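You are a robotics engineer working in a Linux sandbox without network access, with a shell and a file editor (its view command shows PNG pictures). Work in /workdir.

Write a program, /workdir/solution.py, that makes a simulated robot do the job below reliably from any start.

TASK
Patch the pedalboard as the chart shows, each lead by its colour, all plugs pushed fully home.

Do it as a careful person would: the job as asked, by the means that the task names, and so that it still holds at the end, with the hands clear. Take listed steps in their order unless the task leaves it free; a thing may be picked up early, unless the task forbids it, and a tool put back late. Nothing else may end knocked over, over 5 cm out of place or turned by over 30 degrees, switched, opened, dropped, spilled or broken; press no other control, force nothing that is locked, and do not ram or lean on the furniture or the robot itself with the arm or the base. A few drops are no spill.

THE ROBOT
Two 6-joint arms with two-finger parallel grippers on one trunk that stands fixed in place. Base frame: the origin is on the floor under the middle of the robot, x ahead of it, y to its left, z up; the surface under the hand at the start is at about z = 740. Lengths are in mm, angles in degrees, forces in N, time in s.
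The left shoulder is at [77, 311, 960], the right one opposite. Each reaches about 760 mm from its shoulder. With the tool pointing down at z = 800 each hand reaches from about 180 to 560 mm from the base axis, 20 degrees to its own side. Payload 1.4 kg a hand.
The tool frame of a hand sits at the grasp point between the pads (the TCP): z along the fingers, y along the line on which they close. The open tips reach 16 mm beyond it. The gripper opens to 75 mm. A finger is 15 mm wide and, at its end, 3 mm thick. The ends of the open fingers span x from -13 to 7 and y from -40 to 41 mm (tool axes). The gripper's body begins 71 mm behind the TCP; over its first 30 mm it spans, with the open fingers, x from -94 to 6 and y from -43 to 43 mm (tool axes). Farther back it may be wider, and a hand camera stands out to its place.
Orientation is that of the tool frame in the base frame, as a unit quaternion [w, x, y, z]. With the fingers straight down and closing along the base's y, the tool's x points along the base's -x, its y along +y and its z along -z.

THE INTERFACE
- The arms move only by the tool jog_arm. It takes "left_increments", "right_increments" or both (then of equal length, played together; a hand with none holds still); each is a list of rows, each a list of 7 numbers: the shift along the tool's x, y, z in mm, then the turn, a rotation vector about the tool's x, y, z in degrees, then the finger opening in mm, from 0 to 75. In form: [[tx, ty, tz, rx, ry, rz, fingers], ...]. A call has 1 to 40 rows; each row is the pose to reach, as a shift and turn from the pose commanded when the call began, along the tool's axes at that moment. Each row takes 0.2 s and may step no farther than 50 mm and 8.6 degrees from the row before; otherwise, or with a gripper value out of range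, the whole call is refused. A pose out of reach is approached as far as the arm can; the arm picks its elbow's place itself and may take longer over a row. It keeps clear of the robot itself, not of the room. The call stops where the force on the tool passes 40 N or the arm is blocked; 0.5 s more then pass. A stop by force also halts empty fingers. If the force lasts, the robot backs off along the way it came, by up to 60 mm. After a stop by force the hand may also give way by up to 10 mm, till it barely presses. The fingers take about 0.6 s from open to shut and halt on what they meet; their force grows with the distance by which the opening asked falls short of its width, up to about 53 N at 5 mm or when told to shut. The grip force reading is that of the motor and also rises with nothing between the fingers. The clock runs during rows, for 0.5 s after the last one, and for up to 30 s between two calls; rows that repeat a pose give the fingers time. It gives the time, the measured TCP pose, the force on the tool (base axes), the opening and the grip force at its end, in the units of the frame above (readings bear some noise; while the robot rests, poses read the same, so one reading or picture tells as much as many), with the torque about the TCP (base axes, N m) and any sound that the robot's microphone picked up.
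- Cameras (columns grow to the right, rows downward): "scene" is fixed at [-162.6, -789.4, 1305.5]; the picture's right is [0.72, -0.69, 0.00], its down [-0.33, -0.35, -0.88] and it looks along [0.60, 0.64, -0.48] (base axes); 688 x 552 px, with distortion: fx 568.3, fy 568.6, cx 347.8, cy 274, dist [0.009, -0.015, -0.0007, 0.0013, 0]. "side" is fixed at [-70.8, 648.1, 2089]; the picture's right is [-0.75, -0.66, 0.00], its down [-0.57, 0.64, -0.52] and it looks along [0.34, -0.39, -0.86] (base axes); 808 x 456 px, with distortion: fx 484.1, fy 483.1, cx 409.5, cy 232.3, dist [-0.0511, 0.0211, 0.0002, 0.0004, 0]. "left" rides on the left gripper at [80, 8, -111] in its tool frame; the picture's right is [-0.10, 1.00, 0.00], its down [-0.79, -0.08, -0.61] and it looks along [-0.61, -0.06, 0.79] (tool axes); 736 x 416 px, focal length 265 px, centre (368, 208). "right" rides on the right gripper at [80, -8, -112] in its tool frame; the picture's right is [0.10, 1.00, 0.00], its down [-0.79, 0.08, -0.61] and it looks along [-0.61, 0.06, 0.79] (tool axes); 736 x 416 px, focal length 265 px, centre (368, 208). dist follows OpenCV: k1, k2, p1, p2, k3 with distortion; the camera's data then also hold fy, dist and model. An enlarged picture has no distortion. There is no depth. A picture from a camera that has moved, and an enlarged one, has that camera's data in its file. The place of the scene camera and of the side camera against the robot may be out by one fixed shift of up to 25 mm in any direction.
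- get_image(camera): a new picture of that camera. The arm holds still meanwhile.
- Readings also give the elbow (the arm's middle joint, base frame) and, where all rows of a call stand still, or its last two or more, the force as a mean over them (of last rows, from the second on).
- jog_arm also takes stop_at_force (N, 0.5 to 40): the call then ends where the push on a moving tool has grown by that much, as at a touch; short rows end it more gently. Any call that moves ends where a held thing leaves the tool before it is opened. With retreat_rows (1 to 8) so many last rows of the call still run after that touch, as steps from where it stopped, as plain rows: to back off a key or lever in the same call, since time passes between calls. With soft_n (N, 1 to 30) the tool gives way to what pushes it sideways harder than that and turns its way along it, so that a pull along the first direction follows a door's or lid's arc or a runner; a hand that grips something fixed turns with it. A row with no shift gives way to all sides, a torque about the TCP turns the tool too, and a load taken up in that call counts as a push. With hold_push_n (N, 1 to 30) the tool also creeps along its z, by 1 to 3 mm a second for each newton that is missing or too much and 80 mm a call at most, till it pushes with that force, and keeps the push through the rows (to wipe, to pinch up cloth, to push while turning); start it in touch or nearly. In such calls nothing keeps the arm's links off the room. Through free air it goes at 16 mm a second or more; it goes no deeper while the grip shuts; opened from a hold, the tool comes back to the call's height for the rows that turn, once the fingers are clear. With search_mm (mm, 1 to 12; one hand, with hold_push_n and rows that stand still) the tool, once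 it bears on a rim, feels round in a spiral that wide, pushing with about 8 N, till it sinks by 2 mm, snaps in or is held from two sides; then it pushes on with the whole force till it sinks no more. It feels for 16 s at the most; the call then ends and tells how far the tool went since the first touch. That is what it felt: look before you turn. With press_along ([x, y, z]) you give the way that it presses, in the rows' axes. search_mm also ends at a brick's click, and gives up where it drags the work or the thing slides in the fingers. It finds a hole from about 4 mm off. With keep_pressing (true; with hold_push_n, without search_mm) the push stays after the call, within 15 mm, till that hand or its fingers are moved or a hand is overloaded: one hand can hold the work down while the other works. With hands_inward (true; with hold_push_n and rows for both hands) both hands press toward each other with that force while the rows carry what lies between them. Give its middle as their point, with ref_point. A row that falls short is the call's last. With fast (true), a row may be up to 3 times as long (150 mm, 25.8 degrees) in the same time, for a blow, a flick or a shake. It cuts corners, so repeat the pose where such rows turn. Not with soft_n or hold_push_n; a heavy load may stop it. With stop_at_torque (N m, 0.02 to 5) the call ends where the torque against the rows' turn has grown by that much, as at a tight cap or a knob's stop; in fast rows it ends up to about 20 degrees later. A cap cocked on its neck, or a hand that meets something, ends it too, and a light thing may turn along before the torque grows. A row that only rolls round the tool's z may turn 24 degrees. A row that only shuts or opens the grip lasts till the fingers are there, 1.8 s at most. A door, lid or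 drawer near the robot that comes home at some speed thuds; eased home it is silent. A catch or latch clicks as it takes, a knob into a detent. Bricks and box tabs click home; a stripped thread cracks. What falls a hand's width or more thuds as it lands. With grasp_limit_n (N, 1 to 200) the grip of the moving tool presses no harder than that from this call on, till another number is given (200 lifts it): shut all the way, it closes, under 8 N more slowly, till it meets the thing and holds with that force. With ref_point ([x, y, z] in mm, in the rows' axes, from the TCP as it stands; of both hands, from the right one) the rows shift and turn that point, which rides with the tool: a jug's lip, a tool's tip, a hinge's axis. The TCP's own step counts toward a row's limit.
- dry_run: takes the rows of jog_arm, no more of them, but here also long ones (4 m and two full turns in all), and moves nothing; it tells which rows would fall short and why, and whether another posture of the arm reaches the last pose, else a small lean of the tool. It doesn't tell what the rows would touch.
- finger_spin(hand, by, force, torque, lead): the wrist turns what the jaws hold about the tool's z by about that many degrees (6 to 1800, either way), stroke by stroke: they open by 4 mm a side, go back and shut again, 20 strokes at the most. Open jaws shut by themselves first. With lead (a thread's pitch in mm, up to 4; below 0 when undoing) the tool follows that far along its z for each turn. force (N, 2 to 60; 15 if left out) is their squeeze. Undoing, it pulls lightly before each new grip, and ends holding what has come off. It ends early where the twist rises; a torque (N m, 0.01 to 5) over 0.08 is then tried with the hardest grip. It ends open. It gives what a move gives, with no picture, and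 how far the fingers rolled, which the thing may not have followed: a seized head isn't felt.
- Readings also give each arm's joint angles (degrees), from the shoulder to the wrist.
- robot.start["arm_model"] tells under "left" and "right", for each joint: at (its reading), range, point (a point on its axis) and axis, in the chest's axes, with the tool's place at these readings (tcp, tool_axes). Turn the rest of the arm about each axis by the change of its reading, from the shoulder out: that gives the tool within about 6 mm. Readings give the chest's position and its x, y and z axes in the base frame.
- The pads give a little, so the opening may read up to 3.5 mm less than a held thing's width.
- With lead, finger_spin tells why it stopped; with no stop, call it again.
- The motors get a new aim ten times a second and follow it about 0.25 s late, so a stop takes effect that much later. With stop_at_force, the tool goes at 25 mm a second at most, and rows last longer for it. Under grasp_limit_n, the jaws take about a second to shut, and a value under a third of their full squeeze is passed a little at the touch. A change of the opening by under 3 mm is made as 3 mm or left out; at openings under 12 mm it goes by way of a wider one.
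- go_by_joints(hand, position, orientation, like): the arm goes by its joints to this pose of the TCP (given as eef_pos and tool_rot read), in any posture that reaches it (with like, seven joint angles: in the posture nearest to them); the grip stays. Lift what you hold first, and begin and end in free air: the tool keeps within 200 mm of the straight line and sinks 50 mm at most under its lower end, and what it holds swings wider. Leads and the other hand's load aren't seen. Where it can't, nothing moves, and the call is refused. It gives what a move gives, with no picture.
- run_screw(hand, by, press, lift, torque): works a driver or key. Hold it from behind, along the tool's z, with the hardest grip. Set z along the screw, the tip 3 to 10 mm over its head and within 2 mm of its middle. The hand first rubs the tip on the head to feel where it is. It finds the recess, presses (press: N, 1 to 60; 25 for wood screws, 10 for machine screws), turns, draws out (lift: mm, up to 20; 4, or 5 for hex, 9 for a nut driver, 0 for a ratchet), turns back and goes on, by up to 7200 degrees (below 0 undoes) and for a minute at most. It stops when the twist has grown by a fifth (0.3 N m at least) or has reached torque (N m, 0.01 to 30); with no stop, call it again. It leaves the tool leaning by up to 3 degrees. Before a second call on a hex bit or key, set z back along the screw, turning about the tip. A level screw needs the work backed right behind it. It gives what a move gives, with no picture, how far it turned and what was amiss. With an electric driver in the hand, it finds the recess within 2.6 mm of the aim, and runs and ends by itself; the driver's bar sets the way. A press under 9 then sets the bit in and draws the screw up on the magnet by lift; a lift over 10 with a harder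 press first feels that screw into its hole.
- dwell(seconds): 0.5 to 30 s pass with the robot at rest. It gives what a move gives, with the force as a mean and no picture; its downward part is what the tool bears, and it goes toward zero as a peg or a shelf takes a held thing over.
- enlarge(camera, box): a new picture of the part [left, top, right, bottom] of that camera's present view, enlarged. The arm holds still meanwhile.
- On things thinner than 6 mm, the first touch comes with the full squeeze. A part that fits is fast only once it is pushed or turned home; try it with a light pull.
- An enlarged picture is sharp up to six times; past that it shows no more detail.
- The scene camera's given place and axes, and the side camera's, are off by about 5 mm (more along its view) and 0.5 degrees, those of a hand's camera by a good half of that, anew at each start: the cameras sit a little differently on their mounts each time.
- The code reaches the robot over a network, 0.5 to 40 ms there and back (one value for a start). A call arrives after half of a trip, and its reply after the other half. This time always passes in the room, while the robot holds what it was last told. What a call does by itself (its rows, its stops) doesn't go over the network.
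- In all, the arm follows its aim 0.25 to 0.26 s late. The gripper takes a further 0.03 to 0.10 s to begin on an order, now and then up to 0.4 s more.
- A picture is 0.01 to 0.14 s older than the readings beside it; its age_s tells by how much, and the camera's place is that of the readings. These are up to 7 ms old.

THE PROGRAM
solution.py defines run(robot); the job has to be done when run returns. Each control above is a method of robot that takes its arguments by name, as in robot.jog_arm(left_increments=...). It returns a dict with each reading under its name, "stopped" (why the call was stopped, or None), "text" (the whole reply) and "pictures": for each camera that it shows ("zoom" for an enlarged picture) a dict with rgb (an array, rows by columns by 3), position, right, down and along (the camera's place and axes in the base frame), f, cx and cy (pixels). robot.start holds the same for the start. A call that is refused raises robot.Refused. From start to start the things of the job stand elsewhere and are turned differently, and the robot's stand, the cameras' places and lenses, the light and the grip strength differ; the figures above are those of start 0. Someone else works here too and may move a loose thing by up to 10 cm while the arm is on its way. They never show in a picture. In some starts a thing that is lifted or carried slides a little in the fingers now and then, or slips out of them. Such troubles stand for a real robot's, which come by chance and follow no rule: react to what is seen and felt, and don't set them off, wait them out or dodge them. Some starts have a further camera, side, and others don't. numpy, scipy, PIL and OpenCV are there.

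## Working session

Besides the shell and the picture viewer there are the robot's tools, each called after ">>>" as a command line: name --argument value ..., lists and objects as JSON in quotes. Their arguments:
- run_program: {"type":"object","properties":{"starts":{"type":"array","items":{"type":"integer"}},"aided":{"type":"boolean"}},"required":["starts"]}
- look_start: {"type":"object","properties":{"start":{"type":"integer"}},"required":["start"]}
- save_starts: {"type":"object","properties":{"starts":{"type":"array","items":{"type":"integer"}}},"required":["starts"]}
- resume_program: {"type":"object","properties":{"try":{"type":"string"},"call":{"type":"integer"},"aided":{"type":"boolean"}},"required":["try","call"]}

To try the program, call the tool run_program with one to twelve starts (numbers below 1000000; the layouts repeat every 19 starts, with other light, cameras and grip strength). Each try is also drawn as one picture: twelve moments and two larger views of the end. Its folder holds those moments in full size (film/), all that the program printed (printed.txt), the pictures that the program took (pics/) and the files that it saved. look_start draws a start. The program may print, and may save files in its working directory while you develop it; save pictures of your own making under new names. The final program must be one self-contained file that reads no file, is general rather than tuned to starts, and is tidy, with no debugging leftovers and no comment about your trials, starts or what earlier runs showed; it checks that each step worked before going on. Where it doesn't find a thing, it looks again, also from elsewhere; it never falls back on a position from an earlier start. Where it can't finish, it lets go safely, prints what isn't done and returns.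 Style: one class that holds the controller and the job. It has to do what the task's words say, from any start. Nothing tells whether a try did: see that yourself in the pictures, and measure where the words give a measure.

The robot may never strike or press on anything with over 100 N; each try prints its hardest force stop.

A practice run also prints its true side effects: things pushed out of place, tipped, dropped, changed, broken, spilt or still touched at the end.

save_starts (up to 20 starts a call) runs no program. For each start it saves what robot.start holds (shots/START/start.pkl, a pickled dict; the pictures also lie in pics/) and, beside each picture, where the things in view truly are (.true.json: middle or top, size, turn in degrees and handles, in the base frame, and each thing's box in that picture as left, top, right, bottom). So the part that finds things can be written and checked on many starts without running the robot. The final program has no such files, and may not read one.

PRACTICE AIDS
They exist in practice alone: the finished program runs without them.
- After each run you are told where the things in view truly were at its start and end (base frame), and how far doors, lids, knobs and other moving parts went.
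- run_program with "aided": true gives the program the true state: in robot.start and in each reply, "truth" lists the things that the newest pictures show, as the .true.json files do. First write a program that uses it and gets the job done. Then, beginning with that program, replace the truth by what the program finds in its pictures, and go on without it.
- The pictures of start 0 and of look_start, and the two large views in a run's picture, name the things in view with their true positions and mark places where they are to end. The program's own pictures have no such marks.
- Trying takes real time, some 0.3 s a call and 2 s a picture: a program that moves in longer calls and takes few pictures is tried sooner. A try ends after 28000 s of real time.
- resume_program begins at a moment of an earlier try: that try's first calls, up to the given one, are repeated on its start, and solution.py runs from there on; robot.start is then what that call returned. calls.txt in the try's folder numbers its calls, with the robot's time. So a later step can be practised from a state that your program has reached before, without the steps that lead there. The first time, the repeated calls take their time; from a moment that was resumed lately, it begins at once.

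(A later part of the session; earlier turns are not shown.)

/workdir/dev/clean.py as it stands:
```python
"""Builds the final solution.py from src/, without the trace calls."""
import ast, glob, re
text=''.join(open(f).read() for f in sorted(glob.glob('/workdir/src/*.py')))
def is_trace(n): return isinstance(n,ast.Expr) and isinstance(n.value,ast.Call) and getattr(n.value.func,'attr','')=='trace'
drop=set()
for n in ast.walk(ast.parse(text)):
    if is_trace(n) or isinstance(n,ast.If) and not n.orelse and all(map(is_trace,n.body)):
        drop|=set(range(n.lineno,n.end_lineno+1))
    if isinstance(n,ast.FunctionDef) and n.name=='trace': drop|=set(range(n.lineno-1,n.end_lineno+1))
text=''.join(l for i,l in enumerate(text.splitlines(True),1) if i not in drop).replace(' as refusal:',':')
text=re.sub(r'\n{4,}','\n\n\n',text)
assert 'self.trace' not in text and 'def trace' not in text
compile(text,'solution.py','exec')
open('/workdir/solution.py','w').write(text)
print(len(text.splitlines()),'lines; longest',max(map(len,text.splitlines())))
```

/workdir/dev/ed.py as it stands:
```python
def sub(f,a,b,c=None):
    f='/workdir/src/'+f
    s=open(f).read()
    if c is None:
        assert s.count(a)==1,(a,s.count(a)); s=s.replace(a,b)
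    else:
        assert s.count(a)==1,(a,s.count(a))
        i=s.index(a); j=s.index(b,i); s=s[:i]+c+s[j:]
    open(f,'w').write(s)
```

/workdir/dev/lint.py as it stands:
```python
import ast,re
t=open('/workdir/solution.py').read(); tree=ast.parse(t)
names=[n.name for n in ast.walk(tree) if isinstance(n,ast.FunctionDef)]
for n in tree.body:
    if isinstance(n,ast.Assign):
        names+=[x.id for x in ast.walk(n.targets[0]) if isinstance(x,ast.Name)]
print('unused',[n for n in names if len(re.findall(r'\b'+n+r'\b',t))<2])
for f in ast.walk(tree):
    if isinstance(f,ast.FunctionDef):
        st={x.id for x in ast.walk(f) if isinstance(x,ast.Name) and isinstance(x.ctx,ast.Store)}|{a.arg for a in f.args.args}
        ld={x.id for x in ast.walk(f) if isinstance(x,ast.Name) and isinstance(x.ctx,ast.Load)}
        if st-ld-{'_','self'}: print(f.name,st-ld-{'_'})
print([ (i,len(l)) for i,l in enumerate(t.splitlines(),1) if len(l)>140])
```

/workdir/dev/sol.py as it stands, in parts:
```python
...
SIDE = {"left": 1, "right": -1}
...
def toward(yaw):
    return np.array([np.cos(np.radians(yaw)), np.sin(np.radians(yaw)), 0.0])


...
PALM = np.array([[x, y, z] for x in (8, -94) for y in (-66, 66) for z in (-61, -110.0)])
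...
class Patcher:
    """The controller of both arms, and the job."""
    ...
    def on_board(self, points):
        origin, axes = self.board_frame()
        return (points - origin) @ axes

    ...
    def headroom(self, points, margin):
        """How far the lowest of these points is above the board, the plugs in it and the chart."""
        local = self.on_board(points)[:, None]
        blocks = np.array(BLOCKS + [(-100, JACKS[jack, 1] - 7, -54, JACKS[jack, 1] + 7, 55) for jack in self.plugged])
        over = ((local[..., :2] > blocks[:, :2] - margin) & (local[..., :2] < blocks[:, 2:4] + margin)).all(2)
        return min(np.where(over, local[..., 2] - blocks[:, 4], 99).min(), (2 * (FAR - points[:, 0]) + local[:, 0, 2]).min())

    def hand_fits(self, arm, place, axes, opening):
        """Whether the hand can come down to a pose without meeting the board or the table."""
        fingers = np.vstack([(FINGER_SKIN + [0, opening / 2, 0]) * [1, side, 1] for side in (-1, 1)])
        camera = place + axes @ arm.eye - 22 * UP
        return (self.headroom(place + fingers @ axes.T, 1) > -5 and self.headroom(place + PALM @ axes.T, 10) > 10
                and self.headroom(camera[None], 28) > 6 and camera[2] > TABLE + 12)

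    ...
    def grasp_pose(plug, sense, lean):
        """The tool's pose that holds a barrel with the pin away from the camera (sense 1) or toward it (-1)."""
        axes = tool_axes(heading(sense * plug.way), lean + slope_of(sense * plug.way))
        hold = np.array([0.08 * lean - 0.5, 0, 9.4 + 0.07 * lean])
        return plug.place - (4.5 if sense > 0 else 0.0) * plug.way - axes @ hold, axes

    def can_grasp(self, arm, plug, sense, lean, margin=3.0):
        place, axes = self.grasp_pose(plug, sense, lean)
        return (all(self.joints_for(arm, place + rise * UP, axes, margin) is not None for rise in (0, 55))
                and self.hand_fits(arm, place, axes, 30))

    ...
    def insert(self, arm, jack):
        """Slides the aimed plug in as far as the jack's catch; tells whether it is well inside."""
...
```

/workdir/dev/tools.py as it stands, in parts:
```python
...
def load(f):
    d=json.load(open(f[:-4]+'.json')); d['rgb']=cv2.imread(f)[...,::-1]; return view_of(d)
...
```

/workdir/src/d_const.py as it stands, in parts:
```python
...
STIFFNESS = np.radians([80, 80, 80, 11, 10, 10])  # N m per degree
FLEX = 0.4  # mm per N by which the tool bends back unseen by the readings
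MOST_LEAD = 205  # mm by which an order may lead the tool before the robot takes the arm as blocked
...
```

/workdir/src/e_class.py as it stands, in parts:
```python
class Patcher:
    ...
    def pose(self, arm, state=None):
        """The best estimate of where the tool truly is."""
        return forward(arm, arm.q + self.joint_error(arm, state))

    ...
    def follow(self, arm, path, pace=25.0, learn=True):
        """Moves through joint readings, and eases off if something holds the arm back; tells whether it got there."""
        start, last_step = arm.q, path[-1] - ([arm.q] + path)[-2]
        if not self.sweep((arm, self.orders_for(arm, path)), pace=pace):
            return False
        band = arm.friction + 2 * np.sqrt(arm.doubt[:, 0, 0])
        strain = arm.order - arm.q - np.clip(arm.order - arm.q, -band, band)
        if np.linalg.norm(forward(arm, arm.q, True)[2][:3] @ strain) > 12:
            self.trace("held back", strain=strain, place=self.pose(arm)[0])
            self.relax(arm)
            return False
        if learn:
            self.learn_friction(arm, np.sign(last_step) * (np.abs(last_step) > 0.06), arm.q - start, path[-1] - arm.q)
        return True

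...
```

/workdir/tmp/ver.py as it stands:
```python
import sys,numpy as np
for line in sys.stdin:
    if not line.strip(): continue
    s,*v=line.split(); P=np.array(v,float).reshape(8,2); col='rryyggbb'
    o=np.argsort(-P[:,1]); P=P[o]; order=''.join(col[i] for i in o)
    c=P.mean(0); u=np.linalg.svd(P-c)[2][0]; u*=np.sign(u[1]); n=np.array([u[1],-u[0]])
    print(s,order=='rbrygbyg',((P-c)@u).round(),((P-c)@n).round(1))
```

```bash
cd /workdir && cat > tmp/palm.py <<'E'
import pickle,sys,numpy as np
sys.path.insert(0,'/workdir/dev'); import sol
from sol import *
class R:
    start=pickle.load(open('/workdir/shots/0/start.pkl','rb'))
p=Patcher(R()); p.state[-4:]=[422,-27,740,7]; arm=p.arms['left']
dense=np.array([[x, y, z] for x in (8,-43,-94) for y in range(-66, 67,22) for z in (-61, -110.0)])
for place,yaw in (((235,161,747),169),((235,169,747),164)):
  plug=Record(place=np.array(place,float),way=toward(yaw))
  for lean in (20,30,10,40,0,-12):
    pl,ax=p.grasp_pose(plug,-1,lean)
    print(place,lean,p.can_grasp(arm,plug,-1,lean),p.hand_fits(arm,pl,ax,30),round(p.headroom(pl+PALM@ax.T,10),1),round(p.headroom(pl+dense@ax.T,10),1),(p.on_board(pl+PALM@ax.T)[4::2]).round().tolist())
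E
python3 tmp/palm.py; grep -n "PALM" src/*.py
```

```text
(235, 161, 747) 20 False True 99.0 98.0 [[-121.0, 127.0, 107.0], [-81.0, 252.0, 107.0]]
(235, 161, 747) 30 False True 99.0 99.0 [[-139.0, 132.0, 118.0], [-98.0, 258.0, 118.0]]
(235, 161, 747) 10 False True 84.4 84.4 [[-107.0, 122.0, 93.0], [-66.0, 247.0, 93.0]]
(235, 161, 747) 40 False True 99.0 99.0 [[-157.0, 138.0, 125.0], [-117.0, 264.0, 125.0]]
(235, 161, 747) 0 False True 68.4 48.4 [[-94.0, 118.0, 77.0], [-53.0, 243.0, 77.0]]
(235, 161, 747) -12 True True 46.8 -19.2 [[-83.0, 114.0, 56.0], [-42.0, 240.0, 56.0]]
(235, 169, 747) 20 False True 99.0 98.0 [[-128.0, 131.0, 107.0], [-76.0, 253.0, 107.0]]
(235, 169, 747) 30 False True 99.0 99.0 [[-144.0, 138.0, 118.0], [-93.0, 260.0, 118.0]]
(235, 169, 747) 10 False True 84.4 84.4 [[-113.0, 125.0, 93.0], [-62.0, 247.0, 93.0]]
(235, 169, 747) 40 False True 99.0 99.0 [[-163.0, 146.0, 125.0], [-111.0, 268.0, 125.0]]
(235, 169, 747) 0 False True 68.4 48.4 [[-101.0, 120.0, 77.0], [-50.0, 242.0, 77.0]]
(235, 169, 747) -12 True True 46.8 -19.2 [[-91.0, 116.0, 56.0], [-39.0, 237.0, 56.0]]
src/d_const.py:17:PALM = np.array([[x, y, z] for x in (8, -94) for y in (-66, 66) for z in (-61, -110.0)])
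src/e_class.py:116:        for solid in [(FINGER + [0, half, 0]) * [1, side, 1] for side in (-1, 1)] + [PALM]:
src/f_job.py:80:        return (self.headroom(place + fingers @ axes.T, 1) > -5 and self.headroom(place + PALM @ axes.T, 10) > 10
```

```bash
cd /workdir && cat > tmp/lag.py <<'E'
import pickle,glob,sys,re,numpy as np
sys.path.insert(0,'/workdir/dev'); import sol
import __main__; __main__.Record=sol.Record
np.set_printoptions(precision=1,suppress=True,linewidth=220)
rows=[]
for run in sorted(glob.glob('runs/048_*')+glob.glob('runs/050_*')+glob.glob('runs/042_*')):
    try: mv=pickle.load(open(run+'/moves.pkl','rb'))
    except Exception as e: continue
    for m in mv:
        p=m['pose'][0]; sh=np.array([77,311*sol.SIDE[m['hand']]])
        if m['ok'] and p[2]>830 and m['w']>10: rows.append(np.r_[np.linalg.norm(p[:2]-sh),m['q'][2],np.abs(m['order']-m['q']),np.linalg.norm(m['F'])])
R=np.array(rows)
for a in range(150,650,50):
    s=R[(R[:,0]>=a)&(R[:,0]<a+50)]
    if len(s)>5: print(a,len(s),'50',np.percentile(s[:,2:],50,axis=0),'95',np.percentile(s[:,2:],95,axis=0),'99',np.percentile(s[:,2:],99,axis=0))
E
python3 tmp/lag.py
```

```text
150 185 50 [0.4 0.6 0.8 0.5 0.5 0.6 4. ] 95 [0.9 1.  1.3 1.3 1.1 1.1 6.3] 99 [1.1 1.2 1.6 2.  1.4 1.4 6.8]
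200 1115 50 [0.4 0.7 0.8 0.6 0.6 0.6 4.3] 95 [0.9 1.1 1.2 1.2 1.2 1.1 6.6] 99 [1.1 1.2 1.5 1.5 1.5 1.3 7.7]
250 2180 50 [0.3 0.8 0.9 0.7 0.6 0.6 5.2] 95 [0.7 1.2 1.5 1.3 1.2 1.  7.6] 99 [0.9 1.4 2.  1.6 1.4 1.2 8.4]
300 1697 50 [0.3 0.9 0.9 0.7 0.6 0.6 5.5] 95 [0.7 1.3 1.4 1.2 1.2 1.  8.6] 99 [0.8 1.5 1.7 1.5 1.4 1.1 9.7]
350 1302 50 [0.3 1.  0.8 0.7 0.5 0.5 6. ] 95 [0.6 1.4 1.5 1.3 1.1 0.9 9.8] 99 [ 0.7  1.6  1.9  1.5  1.4  1.1 10.9]
400 1127 50 [0.3 1.1 0.9 0.7 0.5 0.5 7.1] 95 [ 0.6  1.6  1.6  1.3  1.   1.  11.7] 99 [ 0.7  1.8  2.   1.8  1.2  1.2 12.9]
450 691 50 [0.3 1.2 0.9 0.7 0.6 0.5 6.2] 95 [ 0.6  1.7  2.   1.5  1.1  0.9 12.8] 99 [ 0.7  2.   2.7  2.   1.2  1.1 13.9]
500 210 50 [0.2 1.4 0.9 0.8 0.5 0.3 4.8] 95 [ 0.5  2.1  2.1  1.6  1.   0.9 13. ] 99 [ 0.7  2.3  2.7  1.9  1.2  1.1 13.9]
550 43 50 [0.1 1.4 1.1 0.9 0.5 0.4 4.1] 95 [ 0.5  1.8  3.3  1.9  1.   0.8 10.3] 99 [ 0.6  2.4  4.3  2.   1.   0.8 13.4]
600 11 50 [0.1 1.5 1.1 0.8 0.1 0.1 5.2] 95 [ 0.4  2.   2.   1.6  0.8  0.8 13.4] 99 [ 0.5  2.1  2.1  1.7  0.8  0.9 14.2]
```

```bash
cd /workdir && python3 - <<'E'
import sys; sys.path.insert(0,'dev')
from ed import sub
sub('src/d_const.py','for x in (8, -94) for y in (-66, 66) for z','for x in (8, -43, -94) for y in range(-66, 67, 22) for z')
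sub('src/e_class.py','''        band = arm.friction + 2 * np.sqrt(arm.doubt[:, 0, 0])
''','''        stretch = max(0.0, np.linalg.norm((self.pose(arm)[0] - arm.points[0])[:2]) - 400)
        band = arm.friction + 2 * np.sqrt(arm.doubt[:, 0, 0]) + stretch * STRETCH_LAG
''')
sub('src/d_const.py','''FLEX = 0.4''','''STRETCH_LAG = np.array([0, 0.010, 0.017, 0, 0, 0])  # degrees more that a joint lags for each mm of reach past 400
FLEX = 0.4''')
E
python3 dev/clean.py && python3 dev/lint.py && diff keep/v3.py solution.py; cp solution.py keep/v4.py; rm -rf keep/src_v4; cp -r src keep/src_v4
```

```text
1897 lines; longest 140
unused ['__init__']
[]
Traceback (most recent call last):
  File "<stdin>", line 3, in <module>
  File "/workdir/dev/ed.py", line 3, in sub
    s=open(f).read()
      ~~~~^^^
FileNotFoundError: [Errno 2] No such file or directory: '/workdir/src/src/d_const.py'
```

>>> run_program --starts '[100,101,102,103,104,105,106,107,108,111]' --aided false

```text
start 100: the program ran to its end; ended at 1657 s after 1948 calls; force stops 0; side effects: none; picture: runs/055_start100/film.png
truly, at the start (base frame, mm): red pedal lead middle [394.0, 434.0, 743.0]; red patch plug middle [310.0, 507.0, 747.0], turned -120.0 degrees; red patch plug middle [289.0, 470.0, 747.0], turned -120.0 degrees; yellow pedal lead middle [601.0, -411.0, 743.0]; yellow patch plug middle [497.0, -371.0, 747.0], turned -100.0 degrees; yellow patch plug middle [490.0, -412.0, 747.0], turned -100.0 degrees; green pedal lead middle [436.0, -496.0, 743.0]; green patch plug middle [330.0, -462.0, 747.0], turned -97.0 degrees; green patch plug middle [325.0, -504.0, 747.0], turned -97.0 degrees; blue pedal lead middle [640.0, 505.0, 743.0]; blue patch plug middle [533.0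, 473.0, 747.0], turned -63.0 degrees; blue patch plug middle [552.0, 436.0, 747.0], turned -63.0 degrees; pedalboard middle [434.0, -29.0, 789.0], turned -98.0 degrees; patching work board middle [419.0, -27.0, 751.0], turned -98.0 degrees
truly, at the end (base frame, mm): red pedal lead middle [298.0, 111.0, 765.0]; red patch plug middle [394.0, 48.0, 787.0], turned 81.0 degrees; red patch plug middle [409.0, 146.0, 787.0], turned 82.0 degrees; yellow pedal lead middle [278.0, -57.0, 764.0]; yellow patch plug middle [364.0, -150.0, 787.0], turned 81.0 degrees; yellow patch plug middle [388.0, 8.0, 787.0], turned 82.0 degrees; green pedal lead middle [268.0, -103.0, 765.0]; green patch plug middle [358.0, -190.0, 787.0], turned 81.0 degrees; green patch plug middle [379.0, -52.0, 787.0], turned 82.0 degrees; blue pedal lead middle [299.0, 28.0, 763.0]; blue patch plug middle [373.0, -91.0, 787.0], turned 81.0 degrees; blue patch plug middle [402.0, 107.0, 787.0], turned 82.0 degrees
truly, parts that move: teal box back wall turns from 90 (shut) to 0 (open) degrees: -0 at the start, -0 to -0 on the way, -0 at the end; teal box front wall turns from 90 (shut) to 0 (open) degrees: -0 at the start, -0 to -0 on the way, -0 at the end; teal box right side turns from 90 (shut) to 0 (open) degrees: 0 at the start, 0 to 0 on the way, 0 at the end; teal box inner wall turns from 90 (shut) to 0 (open) degrees: 0 at the start, 0 to 0 on the way, 0 at the end; teal box right front ear turns from 90 (shut) to 0 (open) degrees: -0 at the start, -0 to -0 on the way, -0 at the end
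All four leads are patched and their plugs are home.

start 101: the program ran to its end; ended at 1603 s after 1875 calls; force stops 0; side effects: none; picture: runs/055_start101/film.png
truly, at the start (base frame, mm): red pedal lead middle [538.0, 536.0, 744.0]; red patch plug middle [429.0, 556.0, 747.0], turned -89.0 degrees; red patch plug middle [428.0, 513.0, 747.0], turned -89.0 degrees; yellow pedal lead middle [543.0, -519.0, 743.0]; yellow patch plug middle [452.0, -453.0, 747.0], turned -116.0 degrees; yellow patch plug middle [435.0, -491.0, 747.0], turned -115.0 degrees; green pedal lead middle [577.0, -556.0, 745.0]; green patch plug middle [469.0, -537.0, 747.0], turned -91.0 degrees; green patch plug middle [467.0, -580.0, 747.0], turned -87.0 degrees; blue pedal lead middle [409.0, 492.0, 743.0]; blue patch plug middle [303.0, 458.0, 747.0], turned -62.0 degrees; blue patch plug middle [323.0, 421.0, 747.0], turned -62.0 degrees
truly, at the end (base frame, mm): red pedal lead middle [352.0, 195.0, 765.0]; red patch plug middle [444.0, 127.0, 787.0], turned 78.0 degrees; red patch plug middle [464.0, 225.0, 787.0], turned 79.0 degrees; yellow pedal lead middle [341.0, 28.0, 777.0]; yellow patch plug middle [405.0, -68.0, 787.0], turned 78.0 degrees; yellow patch plug middle [436.0, 88.0, 787.0], turned 79.0 degrees; green pedal lead middle [312.0, -16.0, 764.0]; green patch plug middle [397.0, -108.0, 787.0], turned 78.0 degrees; green patch plug middle [424.0, 29.0, 787.0], turned 79.0 degrees; blue pedal lead middle [346.0, 105.0, 763.0]; blue patch plug middle [416.0, -10.0, 787.0], turned 78.0 degrees; blue patch plug middle [456.0, 186.0, 787.0], turned 79.0 degrees
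All four leads are patched and their plugs are home.

start 102: the program ran to its end; ended at 2170 s after 2564 calls; force stops 0; side effects: none; picture: runs/055_start102/film.png
truly, at the start (base frame, mm): red pedal lead middle [643.0, 625.0, 743.0]; red patch plug middle [538.0, 661.0, 747.0], turned -99.0 degrees; red patch plug middle [532.0, 620.0, 747.0], turned -99.0 degrees; yellow pedal lead middle [679.0, -311.0, 743.0]; yellow patch plug middle [574.0, -275.0, 747.0], turned -98.0 degrees; yellow patch plug middle [568.0, -317.0, 747.0], turned -98.0 degrees; green pedal lead middle [553.0, -369.0, 743.0]; green patch plug middle [442.0, -366.0, 747.0], turned -81.0 degrees; green patch plug middle [449.0, -408.0, 747.0], turned -81.0 degrees; blue pedal lead middle [557.0, 576.0, 743.0]; blue patch plug middle [446.0, 592.0, 747.0], turned -81.0 degrees; blue patch plug middle [452.0, 550.0, 747.0], turned -81.0 degrees
truly, at the end (base frame, mm): red pedal lead middle [390.0, 278.0, 764.0]; red patch plug middle [481.0, 210.0, 787.0], turned 78.0 degrees; red patch plug middle [502.0, 308.0, 787.0], turned 78.0 degrees; yellow pedal lead middle [359.0, 114.0, 764.0]; yellow patch plug middle [440.0, 14.0, 787.0], turned 78.0 degrees; yellow patch plug middle [473.0, 171.0, 787.0], turned 79.0 degrees; green pedal lead middle [373.0, 71.0, 779.0]; green patch plug middle [432.0, -25.0, 787.0], turned -102.0 degrees; green patch plug middle [461.0, 112.0, 787.0], turned -102.0 degrees; blue pedal lead middle [383.0, 193.0, 765.0]; blue patch plug middle [452.0, 73.0, 787.0], turned 77.0 degrees; blue patch plug middle [493.0, 268.0, 787.0], turned 79.0 degrees
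truly, parts that move: teal box front wall turns from 90 (shut) to 0 (open) degrees: -0 at the start, -0 to -0 on the way, -0 at the end; teal box left front ear turns from 90 (shut) to 0 (open) degrees: -0 at the start, -0 to -0 on the way, -0 at the end; teal box wall top turns from 90 (shut) to 0 (open) degrees: -0 at the start, -0 to -0 on the way, -0 at the end; teal box inner wall turns from 90 (shut) to 0 (open) degrees: 0 at the start, 0 to 0 on the way, 0 at the end; teal box right front ear turns from 90 (shut) to 0 (open) degrees: -0 at the start, -0 to -0 on the way, -0 at the end
All four leads are patched and their plugs are home.

start 103: the program ran to its end; ended at 2298 s after 2637 calls; force stops 0; side effects: none; picture: runs/055_start103/film.png
truly, at the start (base frame, mm): red pedal lead middle [591.0, 554.0, 743.0]; red patch plug middle [493.0, 607.0, 747.0], turned -107.0 degrees; red patch plug middle [480.0, 567.0, 747.0], turned -107.0 degrees; yellow pedal lead middle [612.0, -329.0, 743.0]; yellow patch plug middle [508.0, -289.0, 747.0], turned -100.0 degrees; yellow patch plug middle [500.0, -330.0, 747.0], turned -100.0 degrees; green pedal lead middle [491.0, -431.0, 743.0]; green patch plug middle [380.0, -442.0, 747.0], turned -73.0 degrees; green patch plug middle [393.0, -482.0, 747.0], turned -73.0 degrees; blue pedal lead middle [452.0, 461.0, 743.0]; blue patch plug middle [355.0, 514.0, 747.0], turned -108.0 degrees; blue patch plug middle [342.0, 475.0, 747.0], turned -108.0 degrees
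truly, at the end (base frame, mm): red pedal lead middle [299.0, 113.0, 766.0]; red patch plug middle [404.0, 65.0, 787.0], turned 90.0 degrees; red patch plug middle [404.0, 165.0, 787.0], turned 90.0 degrees; yellow pedal lead middle [304.0, -55.0, 767.0]; yellow patch plug middle [404.0, -134.0, 787.0], turned 90.0 degrees; yellow patch plug middle [404.0, 25.0, 787.0], turned 91.0 degrees; green pedal lead middle [301.0, -102.0, 770.0]; green patch plug middle [404.0, -174.0, 787.0], turned 90.0 degrees; green patch plug middle [404.0, -35.0, 787.0], turned 91.0 degrees; blue pedal lead middle [314.0, 25.0, 768.0]; blue patch plug middle [404.0, 125.0, 787.0], turned 90.0 degrees; blue patch plug middle [404.0, -75.0, 787.0], turned -90.0 degrees
truly, parts that move: teal box right side turns from 90 (shut) to 0 (open) degrees: 0 at the start, 0 to 0 on the way, 0 at the end; teal box right back ear turns from 90 (shut) to 0 (open) degrees: 0 at the start, 0 to 0 on the way, 0 at the end; teal box right lid wing turns from 90 (shut) to 0 (open) degrees: 0 at the start, 0 to 0 on the way, 0 at the end
All four leads are patched and their plugs are home.

start 104: the program ran to its end; ended at 1854 s after 2241 calls; force stops 0; side effects: none; picture: runs/055_start104/film.png
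truly, at the start (base frame, mm): red pedal lead middle [407.0, 406.0, 743.0]; red patch plug middle [297.0, 392.0, 747.0], turned -72.0 degrees; red patch plug middle [310.0, 352.0, 747.0], turned -72.0 degrees; yellow pedal lead middle [421.0, -446.0, 743.0]; yellow patch plug middle [319.0, -491.0, 747.0], turned -55.0 degrees; yellow patch plug middle [343.0, -525.0, 747.0], turned -55.0 degrees; green pedal lead middle [541.0, -568.0, 743.0]; green patch plug middle [430.0, -578.0, 747.0], turned -74.0 degrees; green patch plug middle [442.0, -618.0, 747.0], turned -74.0 degrees; blue pedal lead middle [599.0, 395.0, 743.0]; blue patch plug middle [488.0, 390.0, 747.0], turned -77.0 degrees; blue patch plug middle [498.0, 349.0, 747.0], turned -77.0 degrees; pedalboard middle [462.0, -53.0, 789.0], turned -81.0 degrees; patching work board middle [447.0, -55.0, 751.0], turned -81.0 degrees
truly, at the end (base frame, mm): red pedal lead middle [289.0, 39.0, 771.0]; red patch plug middle [400.0, 8.0, 787.0], turned 99.0 degrees; red patch plug middle [386.0, 107.0, 787.0], turned 99.0 degrees; yellow pedal lead middle [321.0, -124.0, 764.0]; yellow patch plug middle [432.0, -189.0, 787.0], turned 98.0 degrees; yellow patch plug middle [407.0, -31.0, 787.0], turned 100.0 degrees; green pedal lead middle [326.0, -172.0, 766.0]; green patch plug middle [438.0, -229.0, 787.0], turned 98.0 degrees; green patch plug middle [416.0, -91.0, 787.0], turned 99.0 degrees; blue pedal lead middle [335.0, -44.0, 773.0]; blue patch plug middle [423.0, -130.0, 787.0], turned -82.0 degrees; blue patch plug middle [392.0, 67.0, 787.0], turned -81.0 degrees
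truly, parts that move: teal box wall top turns from 90 (shut) to 0 (open) degrees: -0 at the start, -0 to -0 on the way, -0 at the end; teal box front wall turns from 90 (shut) to 0 (open) degrees: -0 at the start, -0 to -0 on the way, -0 at the end; teal box inner wall turns from 90 (shut) to 0 (open) degrees: 0 at the start, 0 to 0 on the way, 0 at the end; teal box right front ear turns from 90 (shut) to 0 (open) degrees: -0 at the start, -0 to -0 on the way, -0 at the end; teal box right side turns from 90 (shut) to 0 (open) degrees: 0 at the start, 0 to 0 on the way, 0 at the end; teal box right back ear turns from 90 (shut) to 0 (open) degrees: 0 at the start, 0 to 0 on the way, 0 at the end
All four leads are patched and their plugs are home.

start 105: the program ran to its end; ended at 2429 s after 2899 calls; force stops 3, the hardest at 50 N; side effects: none; picture: runs/055_start105/film.png
truly, at the start (base frame, mm): red pedal lead middle [390.0, 301.0, 743.0]; red patch plug middle [290.0, 350.0, 747.0], turned -105.0 degrees; red patch plug middle [279.0, 309.0, 747.0], turned -105.0 degrees; yellow pedal lead middle [400.0, -595.0, 752.0]; yellow patch plug middle [309.0, -532.0, 747.0], turned -115.0 degrees; yellow patch plug middle [292.0, -570.0, 747.0], turned -115.0 degrees; green pedal lead middle [487.0, -566.0, 743.0]; green patch plug middle [378.0, -589.0, 747.0], turned -68.0 degrees; green patch plug middle [394.0, -627.0, 747.0], turned -68.0 degrees; blue pedal lead middle [597.0, 310.0, 743.0]; blue patch plug middle [505.0, 373.0, 747.0], turned -113.0 degrees; blue patch plug middle [488.0, 334.0, 747.0], turned -113.0 degrees; pedalboard middle [451.0, -112.0, 789.0], turned -86.0 degrees; patching work board middle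 [436.0, -113.0, 751.0], turned -86.0 degrees
truly, at the end (base frame, mm): red pedal lead middle [256.0, 37.0, 783.0]; red patch plug middle [367.0, 79.0, 787.0], turned 81.0 degrees; red patch plug middle [355.0, -20.0, 786.0], turned -96.0 degrees; yellow pedal lead middle [255.0, -140.0, 782.0]; yellow patch plug middle [332.0, -219.0, 786.0], turned 84.0 degrees; yellow patch plug middle [351.0, -60.0, 786.0], turned 84.0 degrees; green pedal lead middle [251.0, -195.0, 784.0]; green patch plug middle [327.0, -259.0, 786.0], turned 83.0 degrees; green patch plug middle [343.0, -120.0, 786.0], turned 83.0 degrees; blue pedal lead middle [233.0, -196.0, 789.0]; blue patch plug middle [330.0, -192.0, 749.0], turned 78.0 degrees; blue patch plug middle [337.0, -160.0, 786.0], turned 84.0 degrees; pedalboard middle [406.0, -97.0, 789.0], turned -97.0 degrees
truly, parts that move: teal box inner wall turns from 90 (shut) to 0 (open) degrees: 0 at the start, 0 to 0 on the way, 0 at the end; teal box wall top turns from 90 (shut) to 0 (open) degrees: -0 at the start, -0 to -0 on the way, -0 at the end; teal box front wall turns from 90 (shut) to 0 (open) degrees: -0 at the start, -0 to -0 on the way, -0 at the end
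Not done: the blue plug is not in junction amp.

start 106: the program ran to its end; ended at 2138 s after 2405 calls; force stops 0; side effects: none; picture: runs/055_start106/film.png
truly, at the start (base frame, mm): red pedal lead middle [385.0, 565.0, 743.0]; red patch plug middle [281.0, 527.0, 747.0], turned -59.0 degrees; red patch plug middle [303.0, 491.0, 747.0], turned -59.0 degrees; yellow pedal lead middle [601.0, -432.0, 743.0]; yellow patch plug middle [490.0, -429.0, 747.0], turned -80.0 degrees; yellow patch plug middle [497.0, -471.0, 747.0], turned -81.0 degrees; green pedal lead middle [374.0, -577.0, 743.0]; green patch plug middle [292.0, -501.0, 747.0], turned -122.0 degrees; green patch plug middle [270.0, -537.0, 747.0], turned -122.0 degrees; blue pedal lead middle [607.0, 448.0, 743.0]; blue patch plug middle [496.0, 444.0, 747.0], turned -77.0 degrees; blue patch plug middle [506.0, 403.0, 747.0], turned -78.0 degrees; pedalboard middle [430.0, -3.0, 789.0], turned -99.0 degrees; patching work board middle [415.0, -1.0, 751.0], turned -99.0 degrees
truly, at the end (base frame, mm): red pedal lead middle [302.0, 138.0, 765.0]; red patch plug middle [399.0, 75.0, 787.0], turned 81.0 degrees; red patch plug middle [413.0, 174.0, 787.0], turned 82.0 degrees; yellow pedal lead middle [300.0, -41.0, 774.0]; yellow patch plug middle [393.0, 36.0, 787.0], turned 81.0 degrees; yellow patch plug middle [370.0, -122.0, 787.0], turned 81.0 degrees; green pedal lead middle [274.0, -79.0, 764.0]; green patch plug middle [364.0, -162.0, 787.0], turned 81.0 degrees; green patch plug middle [384.0, -24.0, 787.0], turned 82.0 degrees; blue pedal lead middle [303.0, 49.0, 762.0]; blue patch plug middle [378.0, -63.0, 787.0], turned 81.0 degrees; blue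 patch plug middle [407.0, 134.0, 787.0], turned 82.0 degrees
All four leads are patched and their plugs are home.

start 107: the program ran to its end; ended at 2124 s after 2342 calls; force stops 0; side effects: none; picture: runs/055_start107/film.png
truly, at the start (base frame, mm): red pedal lead middle [639.0, 523.0, 743.0]; red patch plug middle [528.0, 514.0, 747.0], turned -74.0 degrees; red patch plug middle [540.0, 473.0, 747.0], turned -74.0 degrees; yellow pedal lead middle [644.0, -513.0, 743.0]; yellow patch plug middle [537.0, -486.0, 747.0], turned -94.0 degrees; yellow patch plug middle [532.0, -528.0, 747.0], turned -93.0 degrees; green pedal lead middle [630.0, -597.0, 743.0]; green patch plug middle [519.0, -581.0, 747.0], turned -87.0 degrees; green patch plug middle [524.0, -622.0, 747.0], turned -87.0 degrees; blue pedal lead middle [570.0, 436.0, 743.0]; blue patch plug middle [461.0, 419.0, 747.0], turned -70.0 degrees; blue patch plug middle [475.0, 379.0, 747.0], turned -70.0 degrees
truly, at the end (base frame, mm): red pedal lead middle [326.0, -28.0, 766.0]; red patch plug middle [438.0, -50.0, 787.0], turned 102.0 degrees; red patch plug middle [416.0, 48.0, 787.0], turned 103.0 degrees; yellow pedal lead middle [366.0, -187.0, 765.0]; yellow patch plug middle [481.0, -245.0, 787.0], turned 102.0 degrees; yellow patch plug middle [447.0, -89.0, 787.0], turned 103.0 degrees; green pedal lead middle [373.0, -235.0, 770.0]; green patch plug middle [490.0, -284.0, 787.0], turned 102.0 degrees; green patch plug middle [460.0, -147.0, 787.0], turned 103.0 degrees; blue pedal lead middle [357.0, -111.0, 769.0]; blue patch plug middle [425.0, 9.0, 787.0], turned -77.0 degrees; blue patch plug middle [468.0, -186.0, 787.0], turned -77.0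 degrees
truly, parts that move: teal box left front ear turns from 90 (shut) to 0 (open) degrees: -0 at the start, -0 to -0 on the way, -0 at the end; teal box left side turns from 90 (shut) to 0 (open) degrees: 0 at the start, 0 to 0 on the way, 0 at the end; teal box right side turns from 90 (shut) to 0 (open) degrees: 0 at the start, 0 to 0 on the way, 0 at the end; teal box back wall turns from 90 (shut) to 0 (open) degrees: -0 at the start, -0 to -0 on the way, -0 at the end; teal box right back ear turns from 90 (shut) to 0 (open) degrees: 0 at the start, 0 to 0 on the way, 0 at the end; teal box front wall turns from 90 (shut) to 0 (open) degrees: -0 at the start, -0 to -0 on the way, -0 at the end; teal box inner wall turns from 90 (shut) to 0 (open) degrees: 0 at the start, 0 to 0 on the way, 0 at the end; teal box right front ear turns from 90 (shut) to 0 (open) degrees: -0 at the start, -0 to -0 on the way, -0 at the end
All four leads are patched and their plugs are home.

start 108: the program ran to its end; ended at 1672 s after 1957 calls; force stops 0; side effects: none; picture: runs/055_start108/film.png
truly, at the start (base frame, mm): red pedal lead middle [388.0, 526.0, 743.0]; red patch plug middle [280.0, 501.0, 747.0], turned -66.0 degrees; red patch plug middle [296.0, 463.0, 747.0], turned -66.0 degrees; yellow pedal lead middle [516.0, -444.0, 743.0]; yellow patch plug middle [404.0, -447.0, 747.0], turned -78.0 degrees; yellow patch plug middle [413.0, -488.0, 747.0], turned -78.0 degrees; green pedal lead middle [469.0, -560.0, 743.0]; green patch plug middle [359.0, -546.0, 747.0], turned -87.0 degrees; green patch plug middle [362.0, -588.0, 747.0], turned -87.0 degrees; blue pedal lead middle [601.0, 413.0, 743.0]; blue patch plug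 middle [498.0, 455.0, 747.0], turned -102.0 degrees; blue patch plug middle [490.0, 414.0, 747.0], turned -102.0 degrees; pedalboard middle [478.0, 54.0, 789.0], turned -80.0 degrees; patching work board middle [464.0, 52.0, 751.0], turned -80.0 degrees
truly, at the end (base frame, mm): red pedal lead middle [306.0, 143.0, 765.0]; red patch plug middle [417.0, 114.0, 787.0], turned 99.0 degrees; red patch plug middle [400.0, 213.0, 787.0], turned 100.0 degrees; yellow pedal lead middle [356.0, -18.0, 770.0]; yellow patch plug middle [424.0, 75.0, 787.0], turned 100.0 degrees; yellow patch plug middle [451.0, -83.0, 787.0], turned 99.0 degrees; green pedal lead middle [344.0, -64.0, 768.0]; green patch plug middle [458.0, -122.0, 787.0], turned 99.0 degrees; green patch plug middle [434.0, 16.0, 787.0], turned 100.0 degrees; blue pedal lead middle [333.0, 66.0, 763.0]; blue patch plug middle [441.0, -24.0, 787.0], turned 99.0 degrees; blue patch plug middle [407.0, 173.0, 787.0], turned 100.0 degrees
truly, parts that move: teal box front wall turns from 90 (shut) to 0 (open) degrees: -0 at the start, -0 to -0 on the way, -0 at the end; teal box wall top turns from 90 (shut) to 0 (open) degrees: -0 at the start, -0 to -0 on the way, -0 at the end; teal box right side turns from 90 (shut) to 0 (open) degrees: 0 at the start, 0 to 0 on the way, 0 at the end; teal box inner wall turns from 90 (shut) to 0 (open) degrees: 0 at the start, 0 to 0 on the way, 0 at the end
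All four leads are patched and their plugs are home.

start 111: the program ran to its end; ended at 1887 s after 2177 calls; force stops 0; side effects: none; picture: runs/055_start111/film.png
truly, at the start (base frame, mm): red pedal lead middle [526.0, 573.0, 743.0]; red patch plug middle [415.0, 563.0, 747.0], turned -74.0 degrees; red patch plug middle [427.0, 522.0, 747.0], turned -74.0 degrees; yellow pedal lead middle [406.0, -552.0, 749.0]; yellow patch plug middle [323.0, -479.0, 747.0], turned -121.0 degrees; yellow patch plug middle [302.0, -515.0, 747.0], turned -121.0 degrees; green pedal lead middle [539.0, -515.0, 743.0]; green patch plug middle [431.0, -537.0, 747.0], turned -68.0 degrees; green patch plug middle [446.0, -576.0, 747.0], turned -68.0 degrees; blue pedal lead middle [519.0, 494.0, 743.0]; blue patch plug middle [411.0, 469.0, 747.0], turned -66.0 degrees; blue patch plug middle [428.0, 430.0, 747.0], turned -66.0 degrees; pedalboard middle [422.0, -27.0, 789.0], turned -83.0 degrees; patching work board middle [408.0, -29.0, 751.0], turned -83.0 degrees
truly, at the end (base frame, mm): red pedal lead middle [257.0, 72.0, 769.0]; red patch plug middle [367.0, 37.0, 787.0], turned 96.0 degrees; red patch plug middle [356.0, 136.0, 787.0], turned 96.0 degrees; yellow pedal lead middle [281.0, -93.0, 764.0]; yellow patch plug middle [389.0, -162.0, 787.0], turned 96.0 degrees; yellow patch plug middle [371.0, -4.0, 787.0], turned 97.0 degrees; green pedal lead middle [284.0, -141.0, 766.0]; green patch plug middle [393.0, -202.0, 787.0], turned 96.0 degrees; green patch plug middle [378.0, -63.0, 787.0], turned 97.0 degrees; blue pedal lead middle [298.0, -11.0, 771.0]; blue patch plug middle [360.0, 96.0, 787.0], turned 97.0 degrees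; blue patch plug middle [382.0, -102.0, 787.0], turned 96.0 degrees
All four leads are patched and their plugs are home.
```

```bash
cd /workdir && python3 - <<'E'
import sys; sys.path.insert(0,'dev')
from ed import sub
sub('d_const.py','for x in (8, -94) for y in (-66, 66) for z','for x in (8, -43, -94) for y in range(-66, 67, 22) for z')
sub('e_class.py','''        band = arm.friction + 2 * np.sqrt(arm.doubt[:, 0, 0])
''','''        stretch = max(0.0, np.linalg.norm((self.pose(arm)[0] - arm.points[0])[:2]) - 400)
        band = arm.friction + 2 * np.sqrt(arm.doubt[:, 0, 0]) + stretch * STRETCH_LAG
''')
sub('d_const.py','''FLEX = 0.4''','''STRETCH_LAG = np.array([0, 0.010, 0.017, 0, 0, 0])  # degrees more that a joint lags for each mm of reach past 400
FLEX = 0.4''')
E
rm -rf keep/v4.py keep/src_v4; diff -r keep/src_v3 src; python3 tmp/ver.py <<E
100 394 48 409 146 364 -150 388 8 358 -190 379 -52 373 -91 402 107
101 444 127 464 225 405 -68 436 88 397 -108 424 29 416 -10 456 186
102 481 210 502 308 440 14 473 171 432 -25 461 112 452 73 493 268
103 404 65 404 165 404 -134 404 25 404 -174 404 -35 404 125 404 -75
104 400 8 386 107 432 -189 407 -31 438 -229 416 -91 423 -130 392 67
106 399 75 413 174 393 36 370 -122 364 -162 384 -24 378 -63 407 134
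107 438 -50 416 48 481 -245 447 -89 490 -284 460 -147 425 9 468 -186
108 417 114 400 213 424 75 451 -83 458 -122 434 16 441 -24 407 173
111 367 37 356 136 389 -162 371 -4 393 -202 378 -63 360 96 382 -102
E
grep go_by runs/055_start105/calls.txt | paste -sd' '; for s in 100 101 102 103 104 106 107 108 111; do echo $s $(grep go_by runs/055_start$s/calls.txt | awk '{print $2}' | paste -sd' '); done; python3 tmp/sheet.py 055_start105 100 1300 30 wide | cut -c1-1200
```

```text
diff -r keep/src_v3/d_const.py src/d_const.py
6a7
> STRETCH_LAG = np.array([0, 0.010, 0.017, 0, 0, 0])  # degrees more that a joint lags for each mm of reach past 400
17c18
< PALM = np.array([[x, y, z] for x in (8, -94) for y in (-66, 66) for z in (-61, -110.0)])
---
> PALM = np.array([[x, y, z] for x in (8, -43, -94) for y in range(-66, 67, 22) for z in (-61, -110.0)])
diff -r keep/src_v3/e_class.py src/e_class.py
269c269,270
<         band = arm.friction + 2 * np.sqrt(arm.doubt[:, 0, 0])
---
>         stretch = max(0.0, np.linalg.norm((self.pose(arm)[0] - arm.points[0])[:2]) - 400)
>         band = arm.friction + 2 * np.sqrt(arm.doubt[:, 0, 0]) + stretch * STRETCH_LAG
100 True [ 170.  130.   71.   30.  -31.  -70. -130. -170.] [ 0.4 -0.7  0.1  0.1  0.2  0.  -0.1 -0.1]
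101 True [ 170.  130.   70.   30.  -30.  -70. -129. -170.] [ 0.2  0.1 -0.  -0.2 -0.3 -0.4  0.2  0.3]
102 True [ 170.  129.   70.   30.  -30.  -70. -130. -170.] [ 0.3 -0.3 -0.1  0.   0.4 -0.4 -0.   0.1]
103 True [ 170.  130.   70.   30.  -30.  -70. -129. -169.] [0. 0. 0. 0. 0. 0. 0. 0.]
104 True [ 170.  130.   70.   30.  -30.  -70. -130. -170.] [ 0.5  0.3 -1.  -0.1 -0.4  0.5  0.2 -0. ]
106 True [ 170.  129.   70.   30.  -30.  -70. -129. -170.] [-0.  -0.2  0.4  0.1 -0.1 -0.4  0.2  0. ]
107 True [ 170.  130.   70.   30.  -30.  -70. -130. -170.] [-0.3  0.1 -0.   0.3  0.4 -0.2 -0.3  0. ]
108 True [ 170.  130.   70.   30.  -30.  -70. -130. -170.] [-0.   0.1 -0.1  0.1 -0.1  0.  -0.2  0.1]
111 True [ 170.  130.   70.   29.  -30.  -69. -130. -170.] [ 0.2 -0.3  0.2 -0.3  0.2 -0.1  0.3 -0.2]
295 244.2 s go_by_joints 497 409.5 s go_by_joints 1879 1619.5 s go_by_joints 1880 1620.2 s go_by_joints 2442 2103.8 s go_by_joints 2521 2172.1 s go_by_joints 2581 2222.8 s go_by_joints 2585 2225.6 s go_by_joints 2593 2233.8 s go_by_joints 2646 2281.1 s go_by_joints 2663 2294.2 s go_by_joints 2687 2312.0 s go_by_joints 2709 2330.1 s go_by_joints 2723 2349.2 s go_by_joints 2729 2354.6 s go_by_joints
100 195.9 242.1 541.8 542.5
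101
102 410.3 411.0 414.7 415.4 633.0 633.7 636.9 637.6 1975.8 1976.5 1979.9 1980.6 1984.0 1984.7 1988.1 1988.8 2118.5 2119.2 2122.6 2123.4 2126.8 2127.5 2130.9 2131.6
103 183.7 191.4 197.2 203.0
104 583.7 584.4 587.9 588.6 592.1 592.9 596.3 597.0 600.4 601.1 799.6 800.4 1166.2 1166.9 1170.1 1170.8 1174.0 1174.7
106 1146.0 1146.8 1150.2 1150.9 1154.2 1154.9 1875.5 1876.2 1879.9 1880.7 1884.1 1884.8
107 373.9 374.6 377.9 378.7 382.0 382.7 385.9 386.7 389.9 390.6 467.3 468.1 471.5 472.2 475.6 476.3 549.0 549.7 553.2 553.9 557.3 558.1 1029.3 1030.0 1033.4 1034.2 1037.7 1038.4 1041.9 1042.6 1046.1 1046.8 1050.2 1050.9 1486.8 1487.5 1491.1 1491.8 1495.3 1496.0 1499.5 1500.2 1503.6 1504.3 1952.3 2021.3 2022.0 2025.5 2026.2 2029.6 2030.3
108 196.7 202.4 322.1 322.8 326.3 327.1 330.6 331.3 334.9 335.6 1159.2 1160.0 1163.8 1164.5
111 137.4 1641.1 1641.8 1645.4 1646.2 1761.5 1762.2
376 376
57 [(199, 168), (344, 287), (350, 291), (358, 301), (362, 303), (429, 354), (441, 362), (450, 367), (460, 373), (470, 378), (502, 413), (510, 422), (517, 425), (532, 439), (557, 474), (566, 484), (571, 487), (677, 573), (793, 668), (802, 679), (810, 689), (817, 698), (897, 774), (948, 811), (958, 817), (963, 819), (973, 825), (1004, 852), (1027, 882), (1036, 892), (1090, 935), (1100, 940), (1105, 942), (1136, 966), (1161, 999), (1170, 1009), (1182, 1024), (1194, 1038), (1206, 1053), (1211, 1055), (1222, 1069), (1227, 1071), (1238, 1086), (1243, 1088), (1254, 1102), (1259, 1104), (1270, 1119), (1275, 1121), (1286, 1135), (1291, 1137), (1303, 1154), (1307, 1157), (1312, 1159), (1416, 1242), (1472, 1281), (1482, 1287), (1491, 1292)]
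```

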